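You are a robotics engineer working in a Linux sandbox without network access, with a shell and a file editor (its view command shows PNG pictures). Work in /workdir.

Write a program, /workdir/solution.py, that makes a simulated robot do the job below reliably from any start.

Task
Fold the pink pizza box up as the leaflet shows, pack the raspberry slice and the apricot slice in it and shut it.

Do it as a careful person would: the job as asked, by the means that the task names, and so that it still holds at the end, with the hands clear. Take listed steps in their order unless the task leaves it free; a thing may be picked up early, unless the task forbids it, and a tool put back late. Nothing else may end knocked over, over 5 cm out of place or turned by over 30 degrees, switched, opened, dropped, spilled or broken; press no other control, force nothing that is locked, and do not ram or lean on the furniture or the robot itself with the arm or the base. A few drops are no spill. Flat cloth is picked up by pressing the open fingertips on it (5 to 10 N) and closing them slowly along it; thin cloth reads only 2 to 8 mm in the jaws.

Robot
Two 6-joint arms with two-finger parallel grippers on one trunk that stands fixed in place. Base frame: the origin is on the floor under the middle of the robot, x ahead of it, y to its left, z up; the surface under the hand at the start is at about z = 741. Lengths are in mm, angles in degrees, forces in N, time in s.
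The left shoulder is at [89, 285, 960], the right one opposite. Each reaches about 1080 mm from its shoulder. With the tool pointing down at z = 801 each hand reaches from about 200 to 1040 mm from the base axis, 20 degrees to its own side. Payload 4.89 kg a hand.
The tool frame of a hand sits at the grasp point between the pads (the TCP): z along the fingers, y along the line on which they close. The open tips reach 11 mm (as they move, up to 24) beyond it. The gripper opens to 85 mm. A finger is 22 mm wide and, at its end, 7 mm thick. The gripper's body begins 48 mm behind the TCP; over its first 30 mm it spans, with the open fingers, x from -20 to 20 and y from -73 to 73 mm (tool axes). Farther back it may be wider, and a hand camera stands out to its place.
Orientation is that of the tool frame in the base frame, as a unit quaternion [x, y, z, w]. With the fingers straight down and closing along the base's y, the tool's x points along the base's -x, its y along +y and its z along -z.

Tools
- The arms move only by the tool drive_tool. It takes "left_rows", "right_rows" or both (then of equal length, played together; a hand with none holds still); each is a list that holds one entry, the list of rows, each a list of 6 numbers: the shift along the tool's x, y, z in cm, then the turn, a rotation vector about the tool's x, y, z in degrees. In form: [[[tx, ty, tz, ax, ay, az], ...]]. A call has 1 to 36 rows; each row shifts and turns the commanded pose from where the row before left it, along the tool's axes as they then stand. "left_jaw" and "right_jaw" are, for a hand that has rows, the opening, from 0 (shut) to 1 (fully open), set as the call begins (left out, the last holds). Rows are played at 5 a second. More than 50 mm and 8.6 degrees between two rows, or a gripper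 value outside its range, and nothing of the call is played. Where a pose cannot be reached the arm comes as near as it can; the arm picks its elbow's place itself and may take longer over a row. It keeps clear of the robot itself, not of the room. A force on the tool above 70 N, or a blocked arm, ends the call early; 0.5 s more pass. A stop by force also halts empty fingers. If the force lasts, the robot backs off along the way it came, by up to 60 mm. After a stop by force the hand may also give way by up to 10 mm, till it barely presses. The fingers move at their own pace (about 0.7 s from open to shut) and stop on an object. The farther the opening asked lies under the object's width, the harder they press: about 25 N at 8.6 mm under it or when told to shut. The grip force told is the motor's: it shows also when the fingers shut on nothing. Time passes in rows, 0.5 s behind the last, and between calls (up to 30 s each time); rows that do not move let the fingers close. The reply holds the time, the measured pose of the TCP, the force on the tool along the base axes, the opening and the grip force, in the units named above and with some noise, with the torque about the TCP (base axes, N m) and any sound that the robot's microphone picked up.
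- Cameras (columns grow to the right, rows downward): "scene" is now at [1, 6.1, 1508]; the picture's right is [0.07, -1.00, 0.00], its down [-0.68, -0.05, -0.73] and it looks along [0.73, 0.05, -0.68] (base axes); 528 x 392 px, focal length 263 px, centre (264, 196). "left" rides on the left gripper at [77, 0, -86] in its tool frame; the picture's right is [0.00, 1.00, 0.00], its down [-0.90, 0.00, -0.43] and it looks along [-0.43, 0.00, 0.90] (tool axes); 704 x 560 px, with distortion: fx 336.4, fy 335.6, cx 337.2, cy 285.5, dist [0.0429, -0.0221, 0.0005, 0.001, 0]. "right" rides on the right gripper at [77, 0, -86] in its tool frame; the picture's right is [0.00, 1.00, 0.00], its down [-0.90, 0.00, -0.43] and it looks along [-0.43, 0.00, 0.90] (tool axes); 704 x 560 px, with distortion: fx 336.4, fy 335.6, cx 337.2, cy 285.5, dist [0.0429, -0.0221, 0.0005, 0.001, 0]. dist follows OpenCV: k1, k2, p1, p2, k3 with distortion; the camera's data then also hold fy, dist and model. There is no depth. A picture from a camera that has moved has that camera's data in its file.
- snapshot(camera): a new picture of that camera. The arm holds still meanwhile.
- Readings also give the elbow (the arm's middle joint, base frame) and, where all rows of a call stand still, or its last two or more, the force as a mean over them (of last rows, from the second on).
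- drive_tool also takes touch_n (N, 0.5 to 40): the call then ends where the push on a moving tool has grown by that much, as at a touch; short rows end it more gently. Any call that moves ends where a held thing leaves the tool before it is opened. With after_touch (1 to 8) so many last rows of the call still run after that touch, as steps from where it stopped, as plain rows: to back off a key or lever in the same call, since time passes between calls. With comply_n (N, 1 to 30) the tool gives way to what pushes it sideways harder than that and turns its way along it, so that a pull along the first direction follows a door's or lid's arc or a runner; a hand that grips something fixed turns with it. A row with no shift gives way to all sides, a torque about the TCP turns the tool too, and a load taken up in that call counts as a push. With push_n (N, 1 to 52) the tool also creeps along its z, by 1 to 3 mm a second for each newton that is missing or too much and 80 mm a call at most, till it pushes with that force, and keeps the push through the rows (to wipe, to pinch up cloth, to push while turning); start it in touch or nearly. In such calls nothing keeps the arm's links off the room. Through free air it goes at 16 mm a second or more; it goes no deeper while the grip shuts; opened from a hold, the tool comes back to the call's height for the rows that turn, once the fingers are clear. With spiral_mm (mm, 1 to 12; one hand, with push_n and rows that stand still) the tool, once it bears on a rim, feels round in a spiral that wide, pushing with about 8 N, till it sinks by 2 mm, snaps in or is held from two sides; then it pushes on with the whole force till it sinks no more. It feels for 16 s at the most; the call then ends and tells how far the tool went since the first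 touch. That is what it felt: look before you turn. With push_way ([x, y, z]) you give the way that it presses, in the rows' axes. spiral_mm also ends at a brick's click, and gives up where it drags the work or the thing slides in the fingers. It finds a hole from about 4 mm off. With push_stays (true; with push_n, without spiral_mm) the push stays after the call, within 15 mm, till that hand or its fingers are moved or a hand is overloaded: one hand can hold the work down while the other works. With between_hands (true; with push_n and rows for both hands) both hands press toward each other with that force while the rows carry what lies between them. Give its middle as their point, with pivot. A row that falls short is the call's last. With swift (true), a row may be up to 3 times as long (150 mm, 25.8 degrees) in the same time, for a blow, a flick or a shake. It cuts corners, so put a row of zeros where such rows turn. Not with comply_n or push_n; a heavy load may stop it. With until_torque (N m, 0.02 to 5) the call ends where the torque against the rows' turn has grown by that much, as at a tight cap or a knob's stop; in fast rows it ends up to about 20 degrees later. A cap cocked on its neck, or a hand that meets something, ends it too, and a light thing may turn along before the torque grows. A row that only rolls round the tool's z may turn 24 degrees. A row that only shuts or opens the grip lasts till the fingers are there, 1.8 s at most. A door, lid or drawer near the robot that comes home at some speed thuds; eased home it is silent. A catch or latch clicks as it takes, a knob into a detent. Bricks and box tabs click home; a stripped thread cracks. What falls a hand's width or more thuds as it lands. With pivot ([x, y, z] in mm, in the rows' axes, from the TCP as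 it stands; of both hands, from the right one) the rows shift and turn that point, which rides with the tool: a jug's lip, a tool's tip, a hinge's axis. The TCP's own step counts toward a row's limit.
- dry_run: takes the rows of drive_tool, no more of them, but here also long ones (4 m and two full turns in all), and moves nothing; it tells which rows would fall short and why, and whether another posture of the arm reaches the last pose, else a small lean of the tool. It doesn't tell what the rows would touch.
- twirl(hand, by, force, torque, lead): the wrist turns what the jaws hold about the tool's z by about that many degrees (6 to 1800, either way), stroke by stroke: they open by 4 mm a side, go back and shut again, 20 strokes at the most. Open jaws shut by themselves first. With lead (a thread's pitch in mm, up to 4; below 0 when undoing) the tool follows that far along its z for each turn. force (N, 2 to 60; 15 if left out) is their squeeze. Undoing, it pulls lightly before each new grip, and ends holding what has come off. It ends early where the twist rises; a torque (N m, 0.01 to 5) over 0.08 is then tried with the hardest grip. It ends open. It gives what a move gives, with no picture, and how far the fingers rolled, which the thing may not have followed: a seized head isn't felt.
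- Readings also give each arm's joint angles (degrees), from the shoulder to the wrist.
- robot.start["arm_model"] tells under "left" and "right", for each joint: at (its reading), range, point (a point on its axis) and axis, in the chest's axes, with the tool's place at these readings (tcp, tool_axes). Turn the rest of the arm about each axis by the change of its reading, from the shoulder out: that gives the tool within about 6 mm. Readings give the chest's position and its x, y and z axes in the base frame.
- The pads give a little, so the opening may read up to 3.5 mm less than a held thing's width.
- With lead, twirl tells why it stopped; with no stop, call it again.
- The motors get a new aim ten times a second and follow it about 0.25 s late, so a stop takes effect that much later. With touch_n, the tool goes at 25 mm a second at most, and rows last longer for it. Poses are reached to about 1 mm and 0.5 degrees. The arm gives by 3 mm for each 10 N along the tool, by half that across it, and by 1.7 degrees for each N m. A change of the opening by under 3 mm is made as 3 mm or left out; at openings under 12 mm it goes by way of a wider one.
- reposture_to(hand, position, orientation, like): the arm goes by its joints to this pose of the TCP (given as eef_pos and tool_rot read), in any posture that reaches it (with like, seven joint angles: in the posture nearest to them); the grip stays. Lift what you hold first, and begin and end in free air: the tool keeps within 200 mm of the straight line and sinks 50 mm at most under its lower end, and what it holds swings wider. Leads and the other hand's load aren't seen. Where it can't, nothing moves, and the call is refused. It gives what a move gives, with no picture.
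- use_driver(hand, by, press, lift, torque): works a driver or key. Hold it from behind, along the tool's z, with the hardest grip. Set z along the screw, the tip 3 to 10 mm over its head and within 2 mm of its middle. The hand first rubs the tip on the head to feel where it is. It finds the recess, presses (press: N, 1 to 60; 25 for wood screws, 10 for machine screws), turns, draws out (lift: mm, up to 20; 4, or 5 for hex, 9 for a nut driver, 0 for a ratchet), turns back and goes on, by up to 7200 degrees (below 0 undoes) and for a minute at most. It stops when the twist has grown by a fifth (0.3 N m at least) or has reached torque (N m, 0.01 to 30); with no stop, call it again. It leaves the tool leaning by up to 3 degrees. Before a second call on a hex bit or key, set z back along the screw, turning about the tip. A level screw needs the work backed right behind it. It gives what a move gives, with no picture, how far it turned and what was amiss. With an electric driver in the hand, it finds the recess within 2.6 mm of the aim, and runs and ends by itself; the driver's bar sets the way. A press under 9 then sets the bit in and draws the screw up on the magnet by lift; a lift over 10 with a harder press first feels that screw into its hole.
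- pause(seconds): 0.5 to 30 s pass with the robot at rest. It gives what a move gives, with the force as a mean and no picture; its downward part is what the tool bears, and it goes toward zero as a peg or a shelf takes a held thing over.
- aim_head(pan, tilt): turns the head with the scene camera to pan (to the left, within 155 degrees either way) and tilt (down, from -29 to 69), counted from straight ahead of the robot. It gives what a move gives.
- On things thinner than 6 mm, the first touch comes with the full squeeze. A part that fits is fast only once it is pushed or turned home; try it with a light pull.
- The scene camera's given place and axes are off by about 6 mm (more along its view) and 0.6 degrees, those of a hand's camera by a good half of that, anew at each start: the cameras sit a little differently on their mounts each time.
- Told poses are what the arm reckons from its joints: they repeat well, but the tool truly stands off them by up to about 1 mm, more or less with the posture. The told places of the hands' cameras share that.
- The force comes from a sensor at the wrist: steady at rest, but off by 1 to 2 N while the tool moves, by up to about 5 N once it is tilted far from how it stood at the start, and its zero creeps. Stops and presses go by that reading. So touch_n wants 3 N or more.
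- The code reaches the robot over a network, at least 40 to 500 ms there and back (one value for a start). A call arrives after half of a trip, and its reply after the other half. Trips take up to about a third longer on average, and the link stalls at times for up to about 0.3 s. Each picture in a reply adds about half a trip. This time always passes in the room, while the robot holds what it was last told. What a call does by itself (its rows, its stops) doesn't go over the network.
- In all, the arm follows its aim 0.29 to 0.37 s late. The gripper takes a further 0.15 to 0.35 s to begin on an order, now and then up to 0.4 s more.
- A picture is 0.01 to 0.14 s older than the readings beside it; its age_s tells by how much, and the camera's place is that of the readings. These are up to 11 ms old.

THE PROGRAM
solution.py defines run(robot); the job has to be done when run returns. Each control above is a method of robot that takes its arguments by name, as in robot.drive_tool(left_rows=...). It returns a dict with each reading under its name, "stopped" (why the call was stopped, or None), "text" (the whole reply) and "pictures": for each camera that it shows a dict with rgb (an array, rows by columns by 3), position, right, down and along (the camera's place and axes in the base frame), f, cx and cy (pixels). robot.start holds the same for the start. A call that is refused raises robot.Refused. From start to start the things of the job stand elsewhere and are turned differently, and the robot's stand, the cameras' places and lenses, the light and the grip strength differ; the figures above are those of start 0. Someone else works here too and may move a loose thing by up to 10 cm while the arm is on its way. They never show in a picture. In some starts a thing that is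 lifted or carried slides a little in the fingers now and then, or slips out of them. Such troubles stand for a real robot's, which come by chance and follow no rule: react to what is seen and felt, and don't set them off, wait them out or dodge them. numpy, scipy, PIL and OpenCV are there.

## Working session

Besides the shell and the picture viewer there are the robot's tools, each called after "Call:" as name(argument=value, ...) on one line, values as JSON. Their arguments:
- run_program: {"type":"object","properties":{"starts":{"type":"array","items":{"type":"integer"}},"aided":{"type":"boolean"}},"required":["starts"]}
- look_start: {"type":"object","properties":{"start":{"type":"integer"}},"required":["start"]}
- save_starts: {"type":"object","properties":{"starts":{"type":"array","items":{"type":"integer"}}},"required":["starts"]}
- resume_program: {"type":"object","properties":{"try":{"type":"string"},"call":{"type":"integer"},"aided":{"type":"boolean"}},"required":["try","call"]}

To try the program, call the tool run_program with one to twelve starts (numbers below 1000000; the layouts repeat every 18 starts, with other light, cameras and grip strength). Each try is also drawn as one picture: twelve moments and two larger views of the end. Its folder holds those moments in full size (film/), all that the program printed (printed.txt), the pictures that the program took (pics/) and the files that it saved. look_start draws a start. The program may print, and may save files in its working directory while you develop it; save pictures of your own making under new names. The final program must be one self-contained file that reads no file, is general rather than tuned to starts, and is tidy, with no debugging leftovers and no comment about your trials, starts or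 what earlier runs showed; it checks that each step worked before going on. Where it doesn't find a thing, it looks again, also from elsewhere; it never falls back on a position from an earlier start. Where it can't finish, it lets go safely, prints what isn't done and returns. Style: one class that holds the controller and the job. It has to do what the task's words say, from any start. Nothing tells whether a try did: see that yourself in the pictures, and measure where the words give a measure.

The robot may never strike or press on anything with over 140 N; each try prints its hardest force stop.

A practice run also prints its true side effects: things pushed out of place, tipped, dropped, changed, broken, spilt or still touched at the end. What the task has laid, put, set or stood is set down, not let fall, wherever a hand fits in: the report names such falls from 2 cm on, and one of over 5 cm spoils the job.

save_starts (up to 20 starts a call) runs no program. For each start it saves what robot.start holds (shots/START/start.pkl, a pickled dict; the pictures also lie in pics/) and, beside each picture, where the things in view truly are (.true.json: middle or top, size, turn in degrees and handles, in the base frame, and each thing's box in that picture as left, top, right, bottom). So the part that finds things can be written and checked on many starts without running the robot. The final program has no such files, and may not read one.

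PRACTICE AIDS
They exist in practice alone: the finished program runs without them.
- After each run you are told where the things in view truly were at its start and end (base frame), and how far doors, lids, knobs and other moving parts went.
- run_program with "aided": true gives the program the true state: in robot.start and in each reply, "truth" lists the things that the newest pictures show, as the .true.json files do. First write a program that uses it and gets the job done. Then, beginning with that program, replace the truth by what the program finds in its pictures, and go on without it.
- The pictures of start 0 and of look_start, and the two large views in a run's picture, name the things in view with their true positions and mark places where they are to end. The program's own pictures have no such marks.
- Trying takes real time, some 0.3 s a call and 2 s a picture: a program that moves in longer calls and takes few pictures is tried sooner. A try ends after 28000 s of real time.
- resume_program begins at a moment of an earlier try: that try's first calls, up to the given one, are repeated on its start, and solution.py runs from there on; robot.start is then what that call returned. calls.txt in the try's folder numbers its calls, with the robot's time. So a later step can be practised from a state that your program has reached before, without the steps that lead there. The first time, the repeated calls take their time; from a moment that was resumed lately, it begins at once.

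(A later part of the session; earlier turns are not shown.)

Call:
run_program(starts=[1,2,3,5,6,8,9,10,11,12], aided=true)

```text
start 1: the program ran to its end; ended at 601 s after 239 calls; force stops 0; side effects: none; picture: runs/041_start1/film.png
truly, at the start (base frame, mm): pink pizza box middle [782.0, 185.0, 744.0], turned 5.0 degrees; raspberry slice middle [850.0, -71.0, 763.0], turned 172.0 degrees; pink pizza box inside top [782.0, 187.0, 746.0], turned 5.0 degrees; apricot slice middle [812.0, -152.0, 763.0], turned 9.0 degrees; pink pizza box left back ear middle [674.0, 264.0, 744.0], turned to 0.0 degrees (shut 90.0, open 0.0); pink pizza box left side middle [681.0, 177.0, 744.0], turned to 0.0 degrees (shut 90.0, open 0.0); pastry board middle [807.0, -107.0, 749.0], turned -84.0 degrees; pink pizza box left lid wing middle [676.0, 352.0, 744.0], turned to 0.0 degrees (shut 90.0, open 0.0); pink pizza box left front ear middle [689.0, 87.0, 744.0], turned to -0.0 degrees (shut 90.0, open 0.0); pink pizza box back wall middle [774.0, 274.0, 744.0], turned to -0.0 degrees (shut 90.0, open 0.0); pink pizza box lid middle [767.0, 357.0, 744.0], turned to 0.0 degrees (shut 90.0, open 0.0); pink pizza box front wall middle [790.0, 97.0, 744.0], turned to -0.0 degrees (shut 90.0, open 0.0)
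truly, at the end (base frame, mm): pink pizza box middle [748.0, 196.0, 745.0], turned 4.0 degrees; raspberry slice middle [850.0, -71.0, 763.0], turned 172.0 degrees; pink pizza box inside top [747.0, 198.0, 746.0], turned 4.0 degrees; apricot slice middle [812.0, -152.0, 763.0], turned 9.0 degrees; pink pizza box left lid wing middle [659.0, 365.0, 759.0], turned to 91.8 degrees (shut 90.0, open 0.0); pink pizza box lid flap middle [730.0, 442.0, 755.0], turned to 44.6 degrees (shut 90.0, open 0.0)
truly, parts that move: pink pizza box left back ear turns from 90 (shut) to 0 (open) degrees: 0 at the start, -78.9 to 150.3 on the way, 80.2 at the end; pink pizza box left side turns from 90 (shut) to 0 (open) degrees: 0 at the start, 0 to 160.8 on the way, 91 at the end; pink pizza box left lid wing turns from 90 (shut) to 0 (open) degrees: 0 at the start, 0 to 162.9 on the way, 91.8 at the end; pink pizza box left front ear turns from 90 (shut) to 0 (open) degrees: -0 at the start, -78.9 to 167.7 on the way, 89.5 at the end; pink pizza box back wall turns from 90 (shut) to 0 (open) degrees: -0 at the start, -0.4 to 0.6 on the way, -0.1 at the end; pink pizza box lid turns from 90 (shut) to 0 (open) degrees: 0 at the start, 0 to 0.1 on the way, 0.1 at the end; pink pizza box front wall turns from 90 (shut) to 0 (open) degrees: -0 at the start, -0.1 to 90.7 on the way, 89.3 at the end; pink pizza box lid flap turns from 90 (shut) to 0 (open) degrees: 0 at the start, 0 to 88.1 on the way, 44.6 at the end

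start 2: the program ran to its end; ended at 739 s after 346 calls; force stops 0; side effects: none; picture: runs/041_start2/film.png
truly, at the start (base frame, mm): pink pizza box middle [826.0, 133.0, 751.0], turned -17.0 degrees; raspberry slice middle [915.0, -62.0, 770.0], turned 135.0 degrees; pink pizza box inside top [826.0, 135.0, 752.0], turned -17.0 degrees; apricot slice middle [859.0, -180.0, 770.0], turned 12.0 degrees; pink pizza box left back ear middle [754.0, 246.0, 751.0], turned to 0.0 degrees (shut 90.0, open 0.0); pink pizza box left side middle [729.0, 162.0, 751.0], turned to 0.0 degrees (shut 90.0, open 0.0); pink pizza box left lid wing middle [788.0, 327.0, 751.0], turned to 0.0 degrees (shut 90.0, open 0.0); pink pizza box left front ear middle [703.0, 76.0, 751.0], turned to -0.0 degrees (shut 90.0, open 0.0); pink pizza box back wall middle [851.0, 218.0, 751.0], turned to -0.0 degrees (shut 90.0, open 0.0); pink pizza box lid middle [875.0, 298.0, 751.0], turned to 0.0 degrees (shut 90.0, open 0.0); pink pizza box front wall middle [800.0, 48.0, 751.0], turned to -0.0 degrees (shut 90.0, open 0.0); pink pizza box wall top middle [794.0, 26.0, 751.0], turned to 0.0 degrees (shut 90.0, open 0.0); pastry board middle [852.0, -136.0, 755.0], turned -81.0 degrees; pink pizza box inner wall middle [787.0, 4.0, 751.0], turned to 0.0 degrees (shut 90.0, open 0.0); pink pizza box lid flap middle [897.0, 374.0, 751.0], turned to 0.0 degrees (shut 90.0, open 0.0); pink pizza box right back ear middle [947.0, 189.0, 751.0], turned to 0.0 degrees (shut 90.0, open 0.0)
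truly, at the end (base frame, mm): pink pizza box middle [770.0, 176.0, 751.0], turned -12.0 degrees
truly, parts that move: pink pizza box left back ear turns from 90 (shut) to 0 (open) degrees: 0 at the start, -77.5 to 150.7 on the way, 89.3 at the end; pink pizza box left side turns from 90 (shut) to 0 (open) degrees: 0 at the start, 0 to 160.3 on the way, 88.9 at the end; pink pizza box left lid wing turns from 90 (shut) to 0 (open) degrees: 0 at the start, 0 to 159 on the way, 88.1 at the end; pink pizza box left front ear turns from 90 (shut) to 0 (open) degrees: -0 at the start, -77.5 to 168.1 on the way, 89.5 at the end; pink pizza box back wall turns from 90 (shut) to 0 (open) degrees: -0 at the start, -0.3 to 90.7 on the way, 86.7 at the end; pink pizza box lid turns from 90 (shut) to 0 (open) degrees: 0 at the start, -1.5 to 92.8 on the way, 92.8 at the end; pink pizza box front wall turns from 90 (shut) to 0 (open) degrees: -0 at the start, -0.1 to 90.7 on the way, 89.3 at the end; pink pizza box wall top turns from 90 (shut) to 0 (open) degrees: 0 at the start, 0 to 98.4 on the way, 81.7 at the end

start 3: the program ran to its end; ended at 586 s after 263 calls; force stops 0; side effects: none; picture: runs/041_start3/film.png
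truly, at the start (base frame, mm): pink pizza box middle [831.0, 308.0, 738.0], turned 37.0 degrees; raspberry slice middle [839.0, 23.0, 757.0], turned 34.0 degrees; pink pizza box inside top [830.0, 310.0, 740.0], turned 37.0 degrees; apricot slice middle [978.0, -3.0, 757.0], turned 48.0 degrees; pink pizza box left lid wing middle [652.0, 391.0, 738.0], turned to 0.0 degrees (shut 90.0, open 0.0); pink pizza box left front ear middle [806.0, 175.0, 738.0], turned to -0.0 degrees (shut 90.0, open 0.0); pink pizza box left back ear middle [698.0, 317.0, 738.0], turned to 0.0 degrees (shut 90.0, open 0.0); pink pizza box lid flap middle [679.0, 508.0, 738.0], turned to 0.0 degrees (shut 90.0, open 0.0); pastry board middle [946.0, 29.0, 743.0], turned -45.0 degrees; pink pizza box lid middle [727.0, 445.0, 738.0], turned to 0.0 degrees (shut 90.0, open 0.0); pink pizza box left side middle [751.0, 247.0, 738.0], turned to 0.0 degrees (shut 90.0, open 0.0); pink pizza box back wall middle [777.0, 379.0, 738.0], turned to -0.0 degrees (shut 90.0, open 0.0)
truly, at the end (base frame, mm): pink pizza box middle [727.0, 262.0, 738.0], turned 34.0 degrees; raspberry slice middle [839.0, 23.0, 757.0], turned 34.0 degrees; pink pizza box inside top [726.0, 264.0, 740.0], turned 34.0 degrees; apricot slice middle [978.0, -3.0, 757.0], turned 48.0 degrees; pink pizza box lid flap middle [590.0, 468.0, 749.0], turned to 44.1 degrees (shut 90.0, open 0.0); pink pizza box left lid wing middle [565.0, 365.0, 753.0], turned to 86.9 degrees (shut 90.0, open 0.0); pink pizza box lid middle [632.0, 406.0, 738.0], turned to 0.0 degrees (shut 90.0, open 0.0); pink pizza box right lid wing middle [694.0, 450.0, 753.0], turned to 91.8 degrees (shut 90.0, open 0.0); pink pizza box left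 back ear middle [639.0, 288.0, 757.0], turned to 78.8 degrees (shut 90.0, open 0.0); pink pizza box back wall middle [678.0, 336.0, 738.0], turned to -0.1 degrees (shut 90.0, open 0.0)
truly, parts that move: pink pizza box left lid wing turns from 90 (shut) to 0 (open) degrees: 0 at the start, 0 to 163.9 on the way, 86.9 at the end; pink pizza box left front ear turns from 90 (shut) to 0 (open) degrees: -0 at the start, -78.9 to 166.3 on the way, 89.5 at the end; pink pizza box left back ear turns from 90 (shut) to 0 (open) degrees: 0 at the start, -78.9 to 149.1 on the way, 78.8 at the end; pink pizza box lid flap turns from 90 (shut) to 0 (open) degrees: 0 at the start, 0 to 88.6 on the way, 44.1 at the end; pink pizza box lid turns from 90 (shut) to 0 (open) degrees: 0 at the start, 0 to 0.1 on the way, 0 at the end; pink pizza box left side turns from 90 (shut) to 0 (open) degrees: 0 at the start, 0 to 160.8 on the way, 90.6 at the end; pink pizza box back wall turns from 90 (shut) to 0 (open) degrees: -0 at the start, -0.3 to 0.2 on the way, -0.1 at the end; pink pizza box right lid wing turns from 90 (shut) to 0 (open) degrees: 0 at the start, 0 to 163.8 on the way, 91.8 at the end

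start 5: the program ran to its end; ended at 556 s after 257 calls; force stops 0; side effects: none; picture: runs/041_start5/film.png
truly, at the start (base frame, mm): pink pizza box middle [801.0, 145.0, 740.0], turned 7.0 degrees; raspberry slice middle [844.0, -41.0, 759.0], turned -77.0 degrees; pink pizza box inside top [801.0, 147.0, 742.0], turned 7.0 degrees; apricot slice middle [843.0, -182.0, 759.0], turned 10.0 degrees; pink pizza box left back ear middle [690.0, 220.0, 740.0], turned to 0.0 degrees (shut 90.0, open 0.0); pink pizza box left lid wing middle [688.0, 307.0, 740.0], turned to 0.0 degrees (shut 90.0, open 0.0); pink pizza box back wall middle [790.0, 233.0, 740.0], turned to -0.0 degrees (shut 90.0, open 0.0); pink pizza box left side middle [701.0, 133.0, 740.0], turned to 0.0 degrees (shut 90.0, open 0.0); pink pizza box lid middle [779.0, 316.0, 740.0], turned to 0.0 degrees (shut 90.0, open 0.0); pink pizza box lid flap middle [769.0, 395.0, 740.0], turned to 0.0 degrees (shut 90.0, open 0.0); pink pizza box left front ear middle [712.0, 43.0, 740.0], turned to -0.0 degrees (shut 90.0, open 0.0); pink pizza box right lid wing middle [870.0, 330.0, 740.0], turned to 0.0 degrees (shut 90.0, open 0.0); pink pizza box right back ear middle [890.0, 245.0, 740.0], turned to 0.0 degrees (shut 90.0, open 0.0); pink pizza box front wall middle [812.0, 57.0, 740.0], turned to -0.0 degrees (shut 90.0, open 0.0); pink pizza box right side middle [901.0, 158.0, 740.0], turned to 0.0 degrees (shut 90.0, open 0.0); pink pizza box wall top middle [815.0, 35.0, 740.0], turned to 0.0 degrees (shut 90.0, open 0.0)
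truly, at the end (base frame, mm): pink pizza box middle [740.0, 197.0, 740.0], turned 6.0 degrees; raspberry slice middle [844.0, -41.0, 759.0], turned -77.0 degrees; pink pizza box inside top [740.0, 198.0, 742.0], turned 6.0 degrees; apricot slice middle [843.0, -182.0, 759.0], turned 10.0 degrees; pink pizza box left lid wing middle [646.0, 363.0, 755.0], turned to 90.1 degrees (shut 90.0, open 0.0); pink pizza box lid flap middle [716.0, 442.0, 751.0], turned to 44.1 degrees (shut 90.0, open 0.0); pink pizza box lid middle [723.0, 368.0, 740.0], turned to 0.0 degrees (shut 90.0, open 0.0)
truly, parts that move: pink pizza box left back ear turns from 90 (shut) to 0 (open) degrees: 0 at the start, -78.9 to 150.8 on the way, 79.2 at the end; pink pizza box left lid wing turns from 90 (shut) to 0 (open) degrees: 0 at the start, 0 to 161.8 on the way, 90.1 at the end; pink pizza box back wall turns from 90 (shut) to 0 (open) degrees: -0 at the start, -0.3 to 0.9 on the way, -0.1 at the end; pink pizza box left side turns from 90 (shut) to 0 (open) degrees: 0 at the start, 0 to 160.8 on the way, 90.8 at the end; pink pizza box lid turns from 90 (shut) to 0 (open) degrees: 0 at the start, 0 to 0.1 on the way, 0 at the end; pink pizza box lid flap turns from 90 (shut) to 0 (open) degrees: 0 at the start, 0 to 88.9 on the way, 44.1 at the end; pink pizza box left front ear turns from 90 (shut) to 0 (open) degrees: -0 at the start, -78.9 to 170.8 on the way, 89.5 at the end; pink pizza box right lid wing turns from 90 (shut) to 0 (open) degrees: 0 at the start, 0 to 161.3 on the way, 89.8 at the end

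start 6: the program ran to its end; ended at 565 s after 259 calls; force stops 0; side effects: none; picture: runs/041_start6/film.png
truly, at the start (base frame, mm): pink pizza box middle [821.0, 61.0, 737.0], turned -3.0 degrees; raspberry slice middle [778.0, -123.0, 756.0], turned -47.0 degrees; pink pizza box inside top [821.0, 63.0, 738.0], turned -3.0 degrees; apricot slice middle [804.0, -269.0, 756.0], turned 0.0 degrees; pink pizza box left lid wing middle [738.0, 240.0, 737.0], turned to 0.0 degrees (shut 90.0, open 0.0); pink pizza box left back ear middle [725.0, 154.0, 737.0], turned to 0.0 degrees (shut 90.0, open 0.0); pink pizza box lid middle [830.0, 233.0, 737.0], turned to 0.0 degrees (shut 90.0, open 0.0); pink pizza box lid flap middle [834.0, 312.0, 737.0], turned to 0.0 degrees (shut 90.0, open 0.0); pink pizza box back wall middle [825.0, 150.0, 737.0], turned to -0.0 degrees (shut 90.0, open 0.0); pink pizza box left side middle [720.0, 66.0, 737.0], turned to 0.0 degrees (shut 90.0, open 0.0); pink pizza box right lid wing middle [921.0, 231.0, 737.0], turned to 0.0 degrees (shut 90.0, open 0.0); pastry board middle [806.0, -224.0, 741.0], turned -93.0 degrees; pink pizza box right back ear middle [926.0, 144.0, 737.0], turned to 0.0 degrees (shut 90.0, open 0.0); pink pizza box left front ear middle [715.0, -24.0, 737.0], turned to -0.0 degrees (shut 90.0, open 0.0); pink pizza box right side middle [922.0, 56.0, 737.0], turned to 0.0 degrees (shut 90.0, open 0.0); pink pizza box front wall middle [816.0, -28.0, 737.0], turned to -0.0 degrees (shut 90.0, open 0.0)
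truly, at the end (base frame, mm): pink pizza box middle [772.0, 135.0, 737.0], turned -4.0 degrees; raspberry slice middle [778.0, -123.0, 756.0], turned -47.0 degrees; pink pizza box inside top [773.0, 137.0, 738.0], turned -4.0 degrees; apricot slice middle [804.0, -269.0, 756.0], turned 0.0 degrees
truly, parts that move: pink pizza box left lid wing turns from 90 (shut) to 0 (open) degrees: 0 at the start, 0 to 161.8 on the way, 90 at the end; pink pizza box left back ear turns from 90 (shut) to 0 (open) degrees: 0 at the start, -78.9 to 148.3 on the way, 77.7 at the end; pink pizza box lid turns from 90 (shut) to 0 (open) degrees: 0 at the start, 0 to 0.1 on the way, 0.1 at the end; pink pizza box lid flap turns from 90 (shut) to 0 (open) degrees: 0 at the start, 0 to 88.7 on the way, 44 at the end; pink pizza box back wall turns from 90 (shut) to 0 (open) degrees: -0 at the start, -0.3 to 1.8 on the way, -0.1 at the end; pink pizza box left side turns from 90 (shut) to 0 (open) degrees: 0 at the start, 0 to 160.8 on the way, 90.8 at the end; pink pizza box right lid wing turns from 90 (shut) to 0 (open) degrees: 0 at the start, 0 to 162.2 on the way, 90.1 at the end; pink pizza box right back ear turns from 90 (shut) to 0 (open) degrees: 0 at the start, -76.2 to 150.7 on the way, 78.9 at the end

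start 8: the program ran to its end; ended at 560 s after 257 calls; force stops 0; side effects: none; picture: runs/041_start8/film.png
truly, at the start (base frame, mm): pink pizza box middle [793.0, 204.0, 732.0], turned 16.0 degrees; raspberry slice middle [714.0, -50.0, 751.0], turned -134.0 degrees; pink pizza box inside top [792.0, 206.0, 733.0], turned 16.0 degrees; apricot slice middle [801.0, -128.0, 751.0], turned 6.0 degrees; pink pizza box left lid wing middle [658.0, 348.0, 732.0], turned to 0.0 degrees (shut 90.0, open 0.0); pink pizza box left back ear middle [672.0, 262.0, 732.0], turned to 0.0 degrees (shut 90.0, open 0.0); pink pizza box lid middle [747.0, 370.0, 732.0], turned to 0.0 degrees (shut 90.0, open 0.0); pink pizza box back wall middle [769.0, 290.0, 732.0], turned to -0.0 degrees (shut 90.0, open 0.0); pink pizza box left side middle [695.0, 177.0, 732.0], turned to 0.0 degrees (shut 90.0, open 0.0); pink pizza box lid flap middle [726.0, 446.0, 732.0], turned to 0.0 degrees (shut 90.0, open 0.0); pink pizza box right lid wing middle [834.0, 397.0, 732.0], turned to 0.0 degrees (shut 90.0, open 0.0); pink pizza box right back ear middle [866.0, 316.0, 732.0], turned to 0.0 degrees (shut 90.0, open 0.0); pink pizza box left front ear middle [720.0, 90.0, 732.0], turned to -0.0 degrees (shut 90.0, open 0.0); pink pizza box right side middle [890.0, 231.0, 732.0], turned to 0.0 degrees (shut 90.0, open 0.0); pink pizza box front wall middle [817.0, 119.0, 732.0], turned to -0.0 degrees (shut 90.0, open 0.0); pink pizza box wall top middle [823.0, 97.0, 732.0], turned to 0.0 degrees (shut 90.0, open 0.0)
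truly, at the end (base frame, mm): pink pizza box middle [722.0, 220.0, 732.0], turned 3.0 degrees; raspberry slice middle [714.0, -50.0, 751.0], turned -134.0 degrees; pink pizza box inside top [722.0, 222.0, 734.0], turned 3.0 degrees; apricot slice middle [801.0, -128.0, 751.0], turned 6.0 degrees; pink pizza box left lid wing middle [636.0, 390.0, 746.0], turned to 89.8 degrees (shut 90.0, open 0.0); pink pizza box lid flap middle [709.0, 467.0, 743.0], turned to 44.7 degrees (shut 90.0, open 0.0); pink pizza box lid middle [713.0, 392.0, 732.0], turned to 0.0 degrees (shut 90.0, open 0.0); pink pizza box left back ear middle [659.0, 287.0, 751.0], turned to 79.4 degrees (shut 90.0, open 0.0)
truly, parts that move: pink pizza box left lid wing turns from 90 (shut) to 0 (open) degrees: 0 at the start, 0 to 161.6 on the way, 89.8 at the end; pink pizza box left back ear turns from 90 (shut) to 0 (open) degrees: 0 at the start, -78.9 to 151.1 on the way, 79.4 at the end; pink pizza box lid turns from 90 (shut) to 0 (open) degrees: 0 at the start, 0 to 0.1 on the way, 0 at the end; pink pizza box back wall turns from 90 (shut) to 0 (open) degrees: -0 at the start, -0.3 to -0 on the way, -0 at the end; pink pizza box left side turns from 90 (shut) to 0 (open) degrees: 0 at the start, 0 to 160.8 on the way, 90.8 at the end; pink pizza box lid flap turns from 90 (shut) to 0 (open) degrees: 0 at the start, 0 to 89.6 on the way, 44.7 at the end; pink pizza box right lid wing turns from 90 (shut) to 0 (open) degrees: 0 at the start, 0 to 160.8 on the way, 90 at the end; pink pizza box right back ear turns from 90 (shut) to 0 (open) degrees: 0 at the start, -77.6 to 150.8 on the way, 79.2 at the end

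start 9: the program ran to its end; ended at 580 s after 249 calls; force stops 0; side effects: none; picture: runs/041_start9/film.png
truly, at the start (base frame, mm): pink pizza box middle [798.0, 27.0, 748.0], turned 22.0 degrees; raspberry slice middle [797.0, -190.0, 767.0], turned 75.0 degrees; pink pizza box inside top [798.0, 28.0, 749.0], turned 22.0 degrees; apricot slice middle [832.0, -313.0, 767.0], turned -5.0 degrees; pink pizza box left lid wing middle [648.0, 154.0, 748.0], turned to 0.0 degrees (shut 90.0, open 0.0); pink pizza box left back ear middle [672.0, 70.0, 748.0], turned to 0.0 degrees (shut 90.0, open 0.0); pastry board middle [838.0, -268.0, 752.0], turned -98.0 degrees; pink pizza box lid middle [734.0, 186.0, 748.0], turned to 0.0 degrees (shut 90.0, open 0.0); pink pizza box lid flap middle [704.0, 260.0, 748.0], turned to 0.0 degrees (shut 90.0, open 0.0); pink pizza box left side middle [705.0, -11.0, 748.0], turned to 0.0 degrees (shut 90.0, open 0.0); pink pizza box back wall middle [765.0, 109.0, 748.0], turned to -0.0 degrees (shut 90.0, open 0.0); pink pizza box right lid wing middle [818.0, 223.0, 748.0], turned to 0.0 degrees (shut 90.0, open 0.0); pink pizza box left front ear middle [739.0, -95.0, 748.0], turned to -0.0 degrees (shut 90.0, open 0.0); pink pizza box right back ear middle [859.0, 146.0, 748.0], turned to 0.0 degrees (shut 90.0, open 0.0); pink pizza box front wall middle [832.0, -56.0, 748.0], turned to -0.0 degrees (shut 90.0, open 0.0)
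truly, at the end (base frame, mm): pink pizza box middle [779.0, 118.0, 748.0], turned 6.0 degrees; raspberry slice middle [797.0, -190.0, 767.0], turned 75.0 degrees; pink pizza box inside top [779.0, 120.0, 749.0], turned 6.0 degrees; apricot slice middle [832.0, -313.0, 767.0], turned -5.0 degrees
truly, parts that move: pink pizza box left lid wing turns from 90 (shut) to 0 (open) degrees: 0 at the start, 0 to 163.4 on the way, 91.5 at the end; pink pizza box left back ear turns from 90 (shut) to 0 (open) degrees: 0 at the start, -78.9 to 151 on the way, 79.9 at the end; pink pizza box lid turns from 90 (shut) to 0 (open) degrees: 0 at the start, 0 to 0.1 on the way, 0 at the end; pink pizza box lid flap turns from 90 (shut) to 0 (open) degrees: 0 at the start, 0 to 88 on the way, 44 at the end; pink pizza box left side turns from 90 (shut) to 0 (open) degrees: 0 at the start, 0 to 160.9 on the way, 90.8 at the end; pink pizza box back wall turns from 90 (shut) to 0 (open) degrees: -0 at the start, -0.3 to -0 on the way, -0 at the end; pink pizza box right lid wing turns from 90 (shut) to 0 (open) degrees: 0 at the start, 0 to 164.5 on the way, 92 at the end; pink pizza box left front ear turns from 90 (shut) to 0 (open) degrees: -0 at the start, -78.9 to 168.3 on the way, 89.5 at the end

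start 10: the program ran to its end; ended at 739 s after 345 calls; force stops 0; side effects: none; picture: runs/041_start10/film.png
truly, at the start (base frame, mm): pink pizza box middle [793.0, 178.0, 743.0], turned -5.0 degrees; raspberry slice middle [731.0, -42.0, 759.0], turned -64.0 degrees; pink pizza box inside top [793.0, 180.0, 745.0], turned -5.0 degrees; apricot slice middle [824.0, -151.0, 762.0], turned -1.0 degrees; pastry board middle [827.0, -106.0, 748.0], turned -94.0 degrees; pink pizza box left back ear middle [700.0, 274.0, 743.0], turned to 0.0 degrees (shut 90.0, open 0.0); pink pizza box left side middle [692.0, 186.0, 743.0], turned to 0.0 degrees (shut 90.0, open 0.0); pink pizza box left lid wing middle [717.0, 360.0, 743.0], turned to 0.0 degrees (shut 90.0, open 0.0); pink pizza box left front ear middle [685.0, 97.0, 743.0], turned to -0.0 degrees (shut 90.0, open 0.0); pink pizza box back wall middle [801.0, 266.0, 743.0], turned to -0.0 degrees (shut 90.0, open 0.0); pink pizza box inner wall middle [782.0, 44.0, 743.0], turned to 0.0 degrees (shut 90.0, open 0.0); pink pizza box lid middle [808.0, 349.0, 743.0], turned to 0.0 degrees (shut 90.0, open 0.0); pink pizza box front wall middle [786.0, 89.0, 743.0], turned to -0.0 degrees (shut 90.0, open 0.0); pink pizza box wall top middle [784.0, 67.0, 743.0], turned to 0.0 degrees (shut 90.0, open 0.0); pink pizza box lid flap middle [814.0, 428.0, 743.0], turned to 0.0 degrees (shut 90.0, open 0.0)
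truly, at the end (base frame, mm): pink pizza box middle [732.0, 216.0, 743.0], turned -6.0 degrees; pink pizza box inside top [733.0, 218.0, 745.0], turned -6.0 degrees; pink pizza box left back ear middle [680.0, 288.0, 763.0], turned to 89.3 degrees (shut 90.0, open 0.0)
truly, parts that move: pink pizza box left back ear turns from 90 (shut) to 0 (open) degrees: 0 at the start, -78.9 to 150.9 on the way, 89.3 at the end; pink pizza box left side turns from 90 (shut) to 0 (open) degrees: 0 at the start, 0 to 161 on the way, 88.9 at the end; pink pizza box left lid wing turns from 90 (shut) to 0 (open) degrees: 0 at the start, 0 to 163.4 on the way, 88.9 at the end; pink pizza box left front ear turns from 90 (shut) to 0 (open) degrees: -0 at the start, -78.9 to 168.1 on the way, 89.5 at the end; pink pizza box back wall turns from 90 (shut) to 0 (open) degrees: -0 at the start, -0.3 to 90.7 on the way, 86.7 at the end; pink pizza box inner wall turns from 90 (shut) to 0 (open) degrees: 0 at the start, 0 to 108.2 on the way, 96.6 at the end; pink pizza box lid turns from 90 (shut) to 0 (open) degrees: 0 at the start, -1.4 to 92.8 on the way, 92.8 at the end; pink pizza box front wall turns from 90 (shut) to 0 (open) degrees: -0 at the start, -0.1 to 90.7 on the way, 89.3 at the end

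start 11: the program ran to its end; ended at 734 s after 348 calls; force stops 0; side effects: none; picture: runs/041_start11/film.png
truly, at the start (base frame, mm): pink pizza box middle [849.0, 92.0, 746.0], turned 21.0 degrees; raspberry slice middle [778.0, -136.0, 765.0], turned -155.0 degrees; pink pizza box inside top [848.0, 93.0, 748.0], turned 21.0 degrees; apricot slice middle [866.0, -227.0, 765.0], turned 9.0 degrees; pink pizza box left lid wing middle [702.0, 223.0, 746.0], turned to 0.0 degrees (shut 90.0, open 0.0); pink pizza box lid flap middle [760.0, 327.0, 746.0], turned to 0.0 degrees (shut 90.0, open 0.0); pink pizza box lid middle [788.0, 253.0, 746.0], turned to 0.0 degrees (shut 90.0, open 0.0); pink pizza box left back ear middle [723.0, 138.0, 746.0], turned to 0.0 degrees (shut 90.0, open 0.0); pink pizza box back wall middle [817.0, 175.0, 746.0], turned to -0.0 degrees (shut 90.0, open 0.0); pink pizza box right lid wing middle [873.0, 287.0, 746.0], turned to 0.0 degrees (shut 90.0, open 0.0); pink pizza box left side middle [754.0, 56.0, 746.0], turned to 0.0 degrees (shut 90.0, open 0.0); pink pizza box right back ear middle [912.0, 209.0, 746.0], turned to 0.0 degrees (shut 90.0, open 0.0); pink pizza box right side middle [943.0, 127.0, 746.0], turned to 0.0 degrees (shut 90.0, open 0.0); pink pizza box left front ear middle [786.0, -28.0, 746.0], turned to -0.0 degrees (shut 90.0, open 0.0); pink pizza box front wall middle [880.0, 8.0, 746.0], turned to -0.0 degrees (shut 90.0, open 0.0); pink pizza box wall top middle [888.0, -13.0, 746.0], turned to 0.0 degrees (shut 90.0, open 0.0)
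truly, at the end (base frame, mm): pink pizza box middle [780.0, 135.0, 746.0], turned 4.0 degrees
truly, parts that move: pink pizza box left lid wing turns from 90 (shut) to 0 (open) degrees: 0 at the start, 0 to 161.6 on the way, 88.9 at the end; pink pizza box lid flap turns from 90 (shut) to 0 (open) degrees: 0 at the start, 0 to 101.7 on the way, 86.1 at the end; pink pizza box lid turns from 90 (shut) to 0 (open) degrees: 0 at the start, -1.5 to 93 on the way, 93 at the end; pink pizza box left back ear turns from 90 (shut) to 0 (open) degrees: 0 at the start, -78.5 to 149.3 on the way, 89.2 at the end; pink pizza box back wall turns from 90 (shut) to 0 (open) degrees: -0 at the start, -0.3 to 90.7 on the way, 86.7 at the end; pink pizza box right lid wing turns from 90 (shut) to 0 (open) degrees: 0 at the start, 0 to 161.9 on the way, 89 at the end; pink pizza box left side turns from 90 (shut) to 0 (open) degrees: 0 at the start, 0 to 160.6 on the way, 88.9 at the end; pink pizza box right back ear turns from 90 (shut) to 0 (open) degrees: 0 at the start, -76 to 149.8 on the way, 89.2 at the end

start 12: the program ran to its end; ended at 560 s after 257 calls; force stops 0; side effects: none; picture: runs/041_start12/film.png
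truly, at the start (base frame, mm): pink pizza box middle [803.0, 207.0, 748.0], turned 11.0 degrees; raspberry slice middle [852.0, 20.0, 767.0], turned 144.0 degrees; pink pizza box inside top [803.0, 209.0, 749.0], turned 11.0 degrees; apricot slice middle [867.0, -117.0, 767.0], turned 14.0 degrees; pink pizza box left lid wing middle [680.0, 361.0, 748.0], turned to 0.0 degrees (shut 90.0, open 0.0); pink pizza box left back ear middle [687.0, 274.0, 748.0], turned to 0.0 degrees (shut 90.0, open 0.0); pink pizza box lid middle [770.0, 376.0, 748.0], turned to 0.0 degrees (shut 90.0, open 0.0); pink pizza box back wall middle [786.0, 294.0, 748.0], turned to -0.0 degrees (shut 90.0, open 0.0); pink pizza box lid flap middle [755.0, 454.0, 748.0], turned to 0.0 degrees (shut 90.0, open 0.0); pink pizza box left side middle [704.0, 188.0, 748.0], turned to 0.0 degrees (shut 90.0, open 0.0); pink pizza box right lid wing middle [859.0, 397.0, 748.0], turned to 0.0 degrees (shut 90.0, open 0.0); pink pizza box left front ear middle [722.0, 100.0, 748.0], turned to -0.0 degrees (shut 90.0, open 0.0); pink pizza box right back ear middle [885.0, 313.0, 748.0], turned to 0.0 degrees (shut 90.0, open 0.0); pink pizza box front wall middle [821.0, 120.0, 748.0], turned to -0.0 degrees (shut 90.0, open 0.0); pink pizza box right side middle [903.0, 227.0, 748.0], turned to 0.0 degrees (shut 90.0, open 0.0); pink pizza box wall top middle [825.0, 98.0, 748.0], turned to 0.0 degrees (shut 90.0, open 0.0)
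truly, at the end (base frame, mm): pink pizza box middle [723.0, 232.0, 748.0], turned -2.0 degrees; raspberry slice middle [852.0, 20.0, 767.0], turned 144.0 degrees; pink pizza box inside top [723.0, 234.0, 749.0], turned -2.0 degrees; apricot slice middle [867.0, -117.0, 767.0], turned 14.0 degrees; pink pizza box left lid wing middle [652.0, 409.0, 762.0], turned to 90.7 degrees (shut 90.0, open 0.0); pink pizza box lid flap middle [731.0, 479.0, 758.0], turned to 42.9 degrees (shut 90.0, open 0.0); pink pizza box left back ear middle [666.0, 304.0, 767.0], turned to 78.8 degrees (shut 90.0, open 0.0); pink pizza box lid middle [729.0, 404.0, 748.0], turned to 0.0 degrees (shut 90.0, open 0.0)
truly, parts that move: pink pizza box left lid wing turns from 90 (shut) to 0 (open) degrees: 0 at the start, 0 to 162.3 on the way, 90.7 at the end; pink pizza box left back ear turns from 90 (shut) to 0 (open) degrees: 0 at the start, -78.9 to 149.7 on the way, 78.8 at the end; pink pizza box lid turns from 90 (shut) to 0 (open) degrees: 0 at the start, 0 to 0.1 on the way, 0 at the end; pink pizza box back wall turns from 90 (shut) to 0 (open) degrees: -0 at the start, -0.3 to 0.8 on the way, -0 at the end; pink pizza box lid flap turns from 90 (shut) to 0 (open) degrees: 0 at the start, 0 to 86.7 on the way, 42.9 at the end; pink pizza box left side turns from 90 (shut) to 0 (open) degrees: 0 at the start, 0 to 160.8 on the way, 90.8 at the end; pink pizza box right lid wing turns from 90 (shut) to 0 (open) degrees: 0 at the start, 0 to 163.2 on the way, 90.9 at the end; pink pizza box left front ear turns from 90 (shut) to 0 (open) degrees: -0 at the start, -78.9 to 169.1 on the way, 89.5 at the end
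```

```bash
cd /workdir; python3 my/sm.py 041; grep -E "TIGHT|HARD|EVENT" runs/041*/log.txt | cut -c10-150 | head -40
```

```text
1:   |pr2 ov5 91/93 |ea4 86/87/80/79/90/88 |sw1 90/92/23 |pi4 se1 90/92/83 |pr3 ov3 92/88/45 | share 0.89  FAILED the lid's flap was not creased ['crease_lid:915']
2:   |pr2 ov6 92/91 |ea4 87/84/79/80/89/88 |sw1 90/91/23 |pi2 se1 90/91/82 |pr3 ov4 88/90/44 |sw1 42/11/88 |ch2 pu2  |ro1 87/93/86/88/90 | share 0.87  OK 721.8
3:   |pr3 ov5 90/93 |ea4 84/89/79/78/88/89 |sw1 90/92/23 |pi2 se1 90/92/82 |pr3 ov3 87/92/44 | share 0.83  FAILED the lid's flap was not creased ['crease_lid:915']
5:   |pr2 ov6 93/92 |ea4 88/86/79/79/90/87 |sw1 90/92/22 |pi4 se1 90/92/84 |pr3 ov4 90/90/44 | share 0.82  FAILED the lid's flap was not creased ['crease_lid:915']
6:   |pr2 ov6 93/91 |ea4 88/87/78/79/89/89 |sw1 90/92/22 |pi5 se1 90/92/84 |pr3 ov4 90/90/44 | share 0.85  FAILED the lid's flap was not creased ['crease_lid:915']
8:   |pr2 ov6 93/92 |ea4 88/86/80/79/89/88 |sw1 90/92/23 |pi2 se1 90/92/83 |pr3 ov4 90/90/45 | share 0.91  FAILED the lid's flap was not creased ['crease_lid:915']
9:   |pr2 ov5 90/93 |ea4 86/85/80/80/90/87 |sw1 90/92/23 |pi2 se1 90/92/84 |pr3 ov4 92/92/44 | share 0.86  FAILED the lid's flap was not creased ['crease_lid:915']
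10:   |pr2 ov5 90/92 |ea4 86/86/80/79/89/88 |sw1 90/92/22 |pi3 se1 90/92/82 |pr3 ov4 91/91/44 |sw1 42/11/89 |ch2 pu2  |ro1 87/93/86/89/91 | share 0.84  OK 721.7
11:   |pr2 ov6 92/92 |ea4 87/85/78/79/89/87 |sw1 90/90/22 |pi3 se1 90/90/86 |pr3 ov4 90/90/44 |sw1 41/10/90 |ch2 pu2  |ro1 87/93/86/90/90 | share 0.85  OK 717.6
12:   |pr2 ov6 93/92 |ea4 89/86/79/78/90/88 |sw1 90/92/22 |pi4 se1 90/92/82 |pr3 ov4 91/91/43 | share 0.88  FAILED the lid's flap was not creased ['crease_lid:915']
start1/log.txt:398.8  EVENT right stopped in row 5 (right hand): the held thing left the tool; the commanded pose is now the measured one Fal
start1/log.txt:591.8  HARD right [-1.3 -1.8 42.5] ['run:1190', 'withdraw:1116']
start1/log.txt:593.7  EVENT right stopped in row 4 (right hand): the held thing left the tool; the commanded pose is now the measured one Fal
start11/log.txt:46.6  EVENT left stopped in row 3 (left hand): the held thing left the tool; the commanded pose is now the measured one False
start11/log.txt:59  EVENT left stopped in row 3 (left hand): the held thing left the tool; the commanded pose is now the measured one False
start11/log.txt:378.6  HARD right [-8.7 -4 32.6] ['fold_front:884', 'pinch_front:872']
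start12/log.txt:370.1  EVENT right stopped in row 5 (right hand): the held thing left the tool; the commanded pose is now the measured one Fa
start12/log.txt:551.8  HARD right [-4.5 -4.1 41.7] ['run:1190', 'withdraw:1116']
start2/log.txt:368.4  EVENT right stopped in row 4 (right hand): the held thing left the tool; the commanded pose is now the measured one Fal
start2/log.txt:370.8  EVENT right stopped in row 5 (right hand): the held thing left the tool; the commanded pose is now the measured one Fal
start2/log.txt:380.7  HARD right [-8 -0.8 35.3] ['fold_front:884', 'pinch_front:872']
start2/log.txt:629.7  EVENT right stopped in row 8 (right hand): the held thing left the tool; the commanded pose is now the measured one Fal
start3/log.txt:577.4  HARD right [-6.7 1.2 43.1] ['run:1190', 'withdraw:1116']
start5/log.txt:371.3  EVENT right stopped in row 5 (right hand): the held thing left the tool; the commanded pose is now the measured one Fal
start5/log.txt:548.2  HARD right [-1 -3 43.6] ['run:1190', 'withdraw:1116']
start5/log.txt:549.7  EVENT right stopped in row 4 (right hand): the held thing left the tool; the commanded pose is now the measured one Fal
start6/log.txt:374.8  EVENT right stopped in row 5 (right hand): the held thing left the tool; the commanded pose is now the measured one Fal
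start6/log.txt:376.5  EVENT right stopped in row 5 (right hand): the held thing left the tool; the commanded pose is now the measured one Fal
start6/log.txt:379.7  EVENT right stopped in row 5 (right hand): the held thing left the tool; the commanded pose is now the measured one Fal
start6/log.txt:558.3  HARD right [0.05 -2.2 42.8] ['run:1190', 'withdraw:1116']
start6/log.txt:559.6  EVENT right stopped in row 4 (right hand): the held thing left the tool; the commanded pose is now the measured one Fal
start8/log.txt:47.2  EVENT left stopped in row 3 (left hand): the held thing left the tool; the commanded pose is now the measured one False
start8/log.txt:376.9  EVENT right stopped in row 4 (right hand): the held thing left the tool; the commanded pose is now the measured one Fal
start8/log.txt:385.1  HARD right [-10.6 -3.1 31.8] ['fold_front:884', 'pinch_front:872']
start8/log.txt:551.8  HARD right [-4.1 -7.7 44.9] ['run:1190', 'withdraw:1116']
start9/log.txt:55.3  EVENT left stopped in row 3 (left hand): the held thing left the tool; the commanded pose is now the measured one False
start9/log.txt:68.5  EVENT left stopped in row 3 (left hand): the held thing left the tool; the commanded pose is now the measured one False
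start9/log.txt:383.6  EVENT right stopped in row 4 (right hand): the held thing left the tool; the commanded pose is now the measured one Fal
start9/log.txt:395.6  HARD right [-4.8 0.45 32] ['fold_front:884', 'pinch_front:872']
start9/log.txt:572.3  HARD right [1.5 1.6 43.6] ['run:1190', 'withdraw:1116']
```

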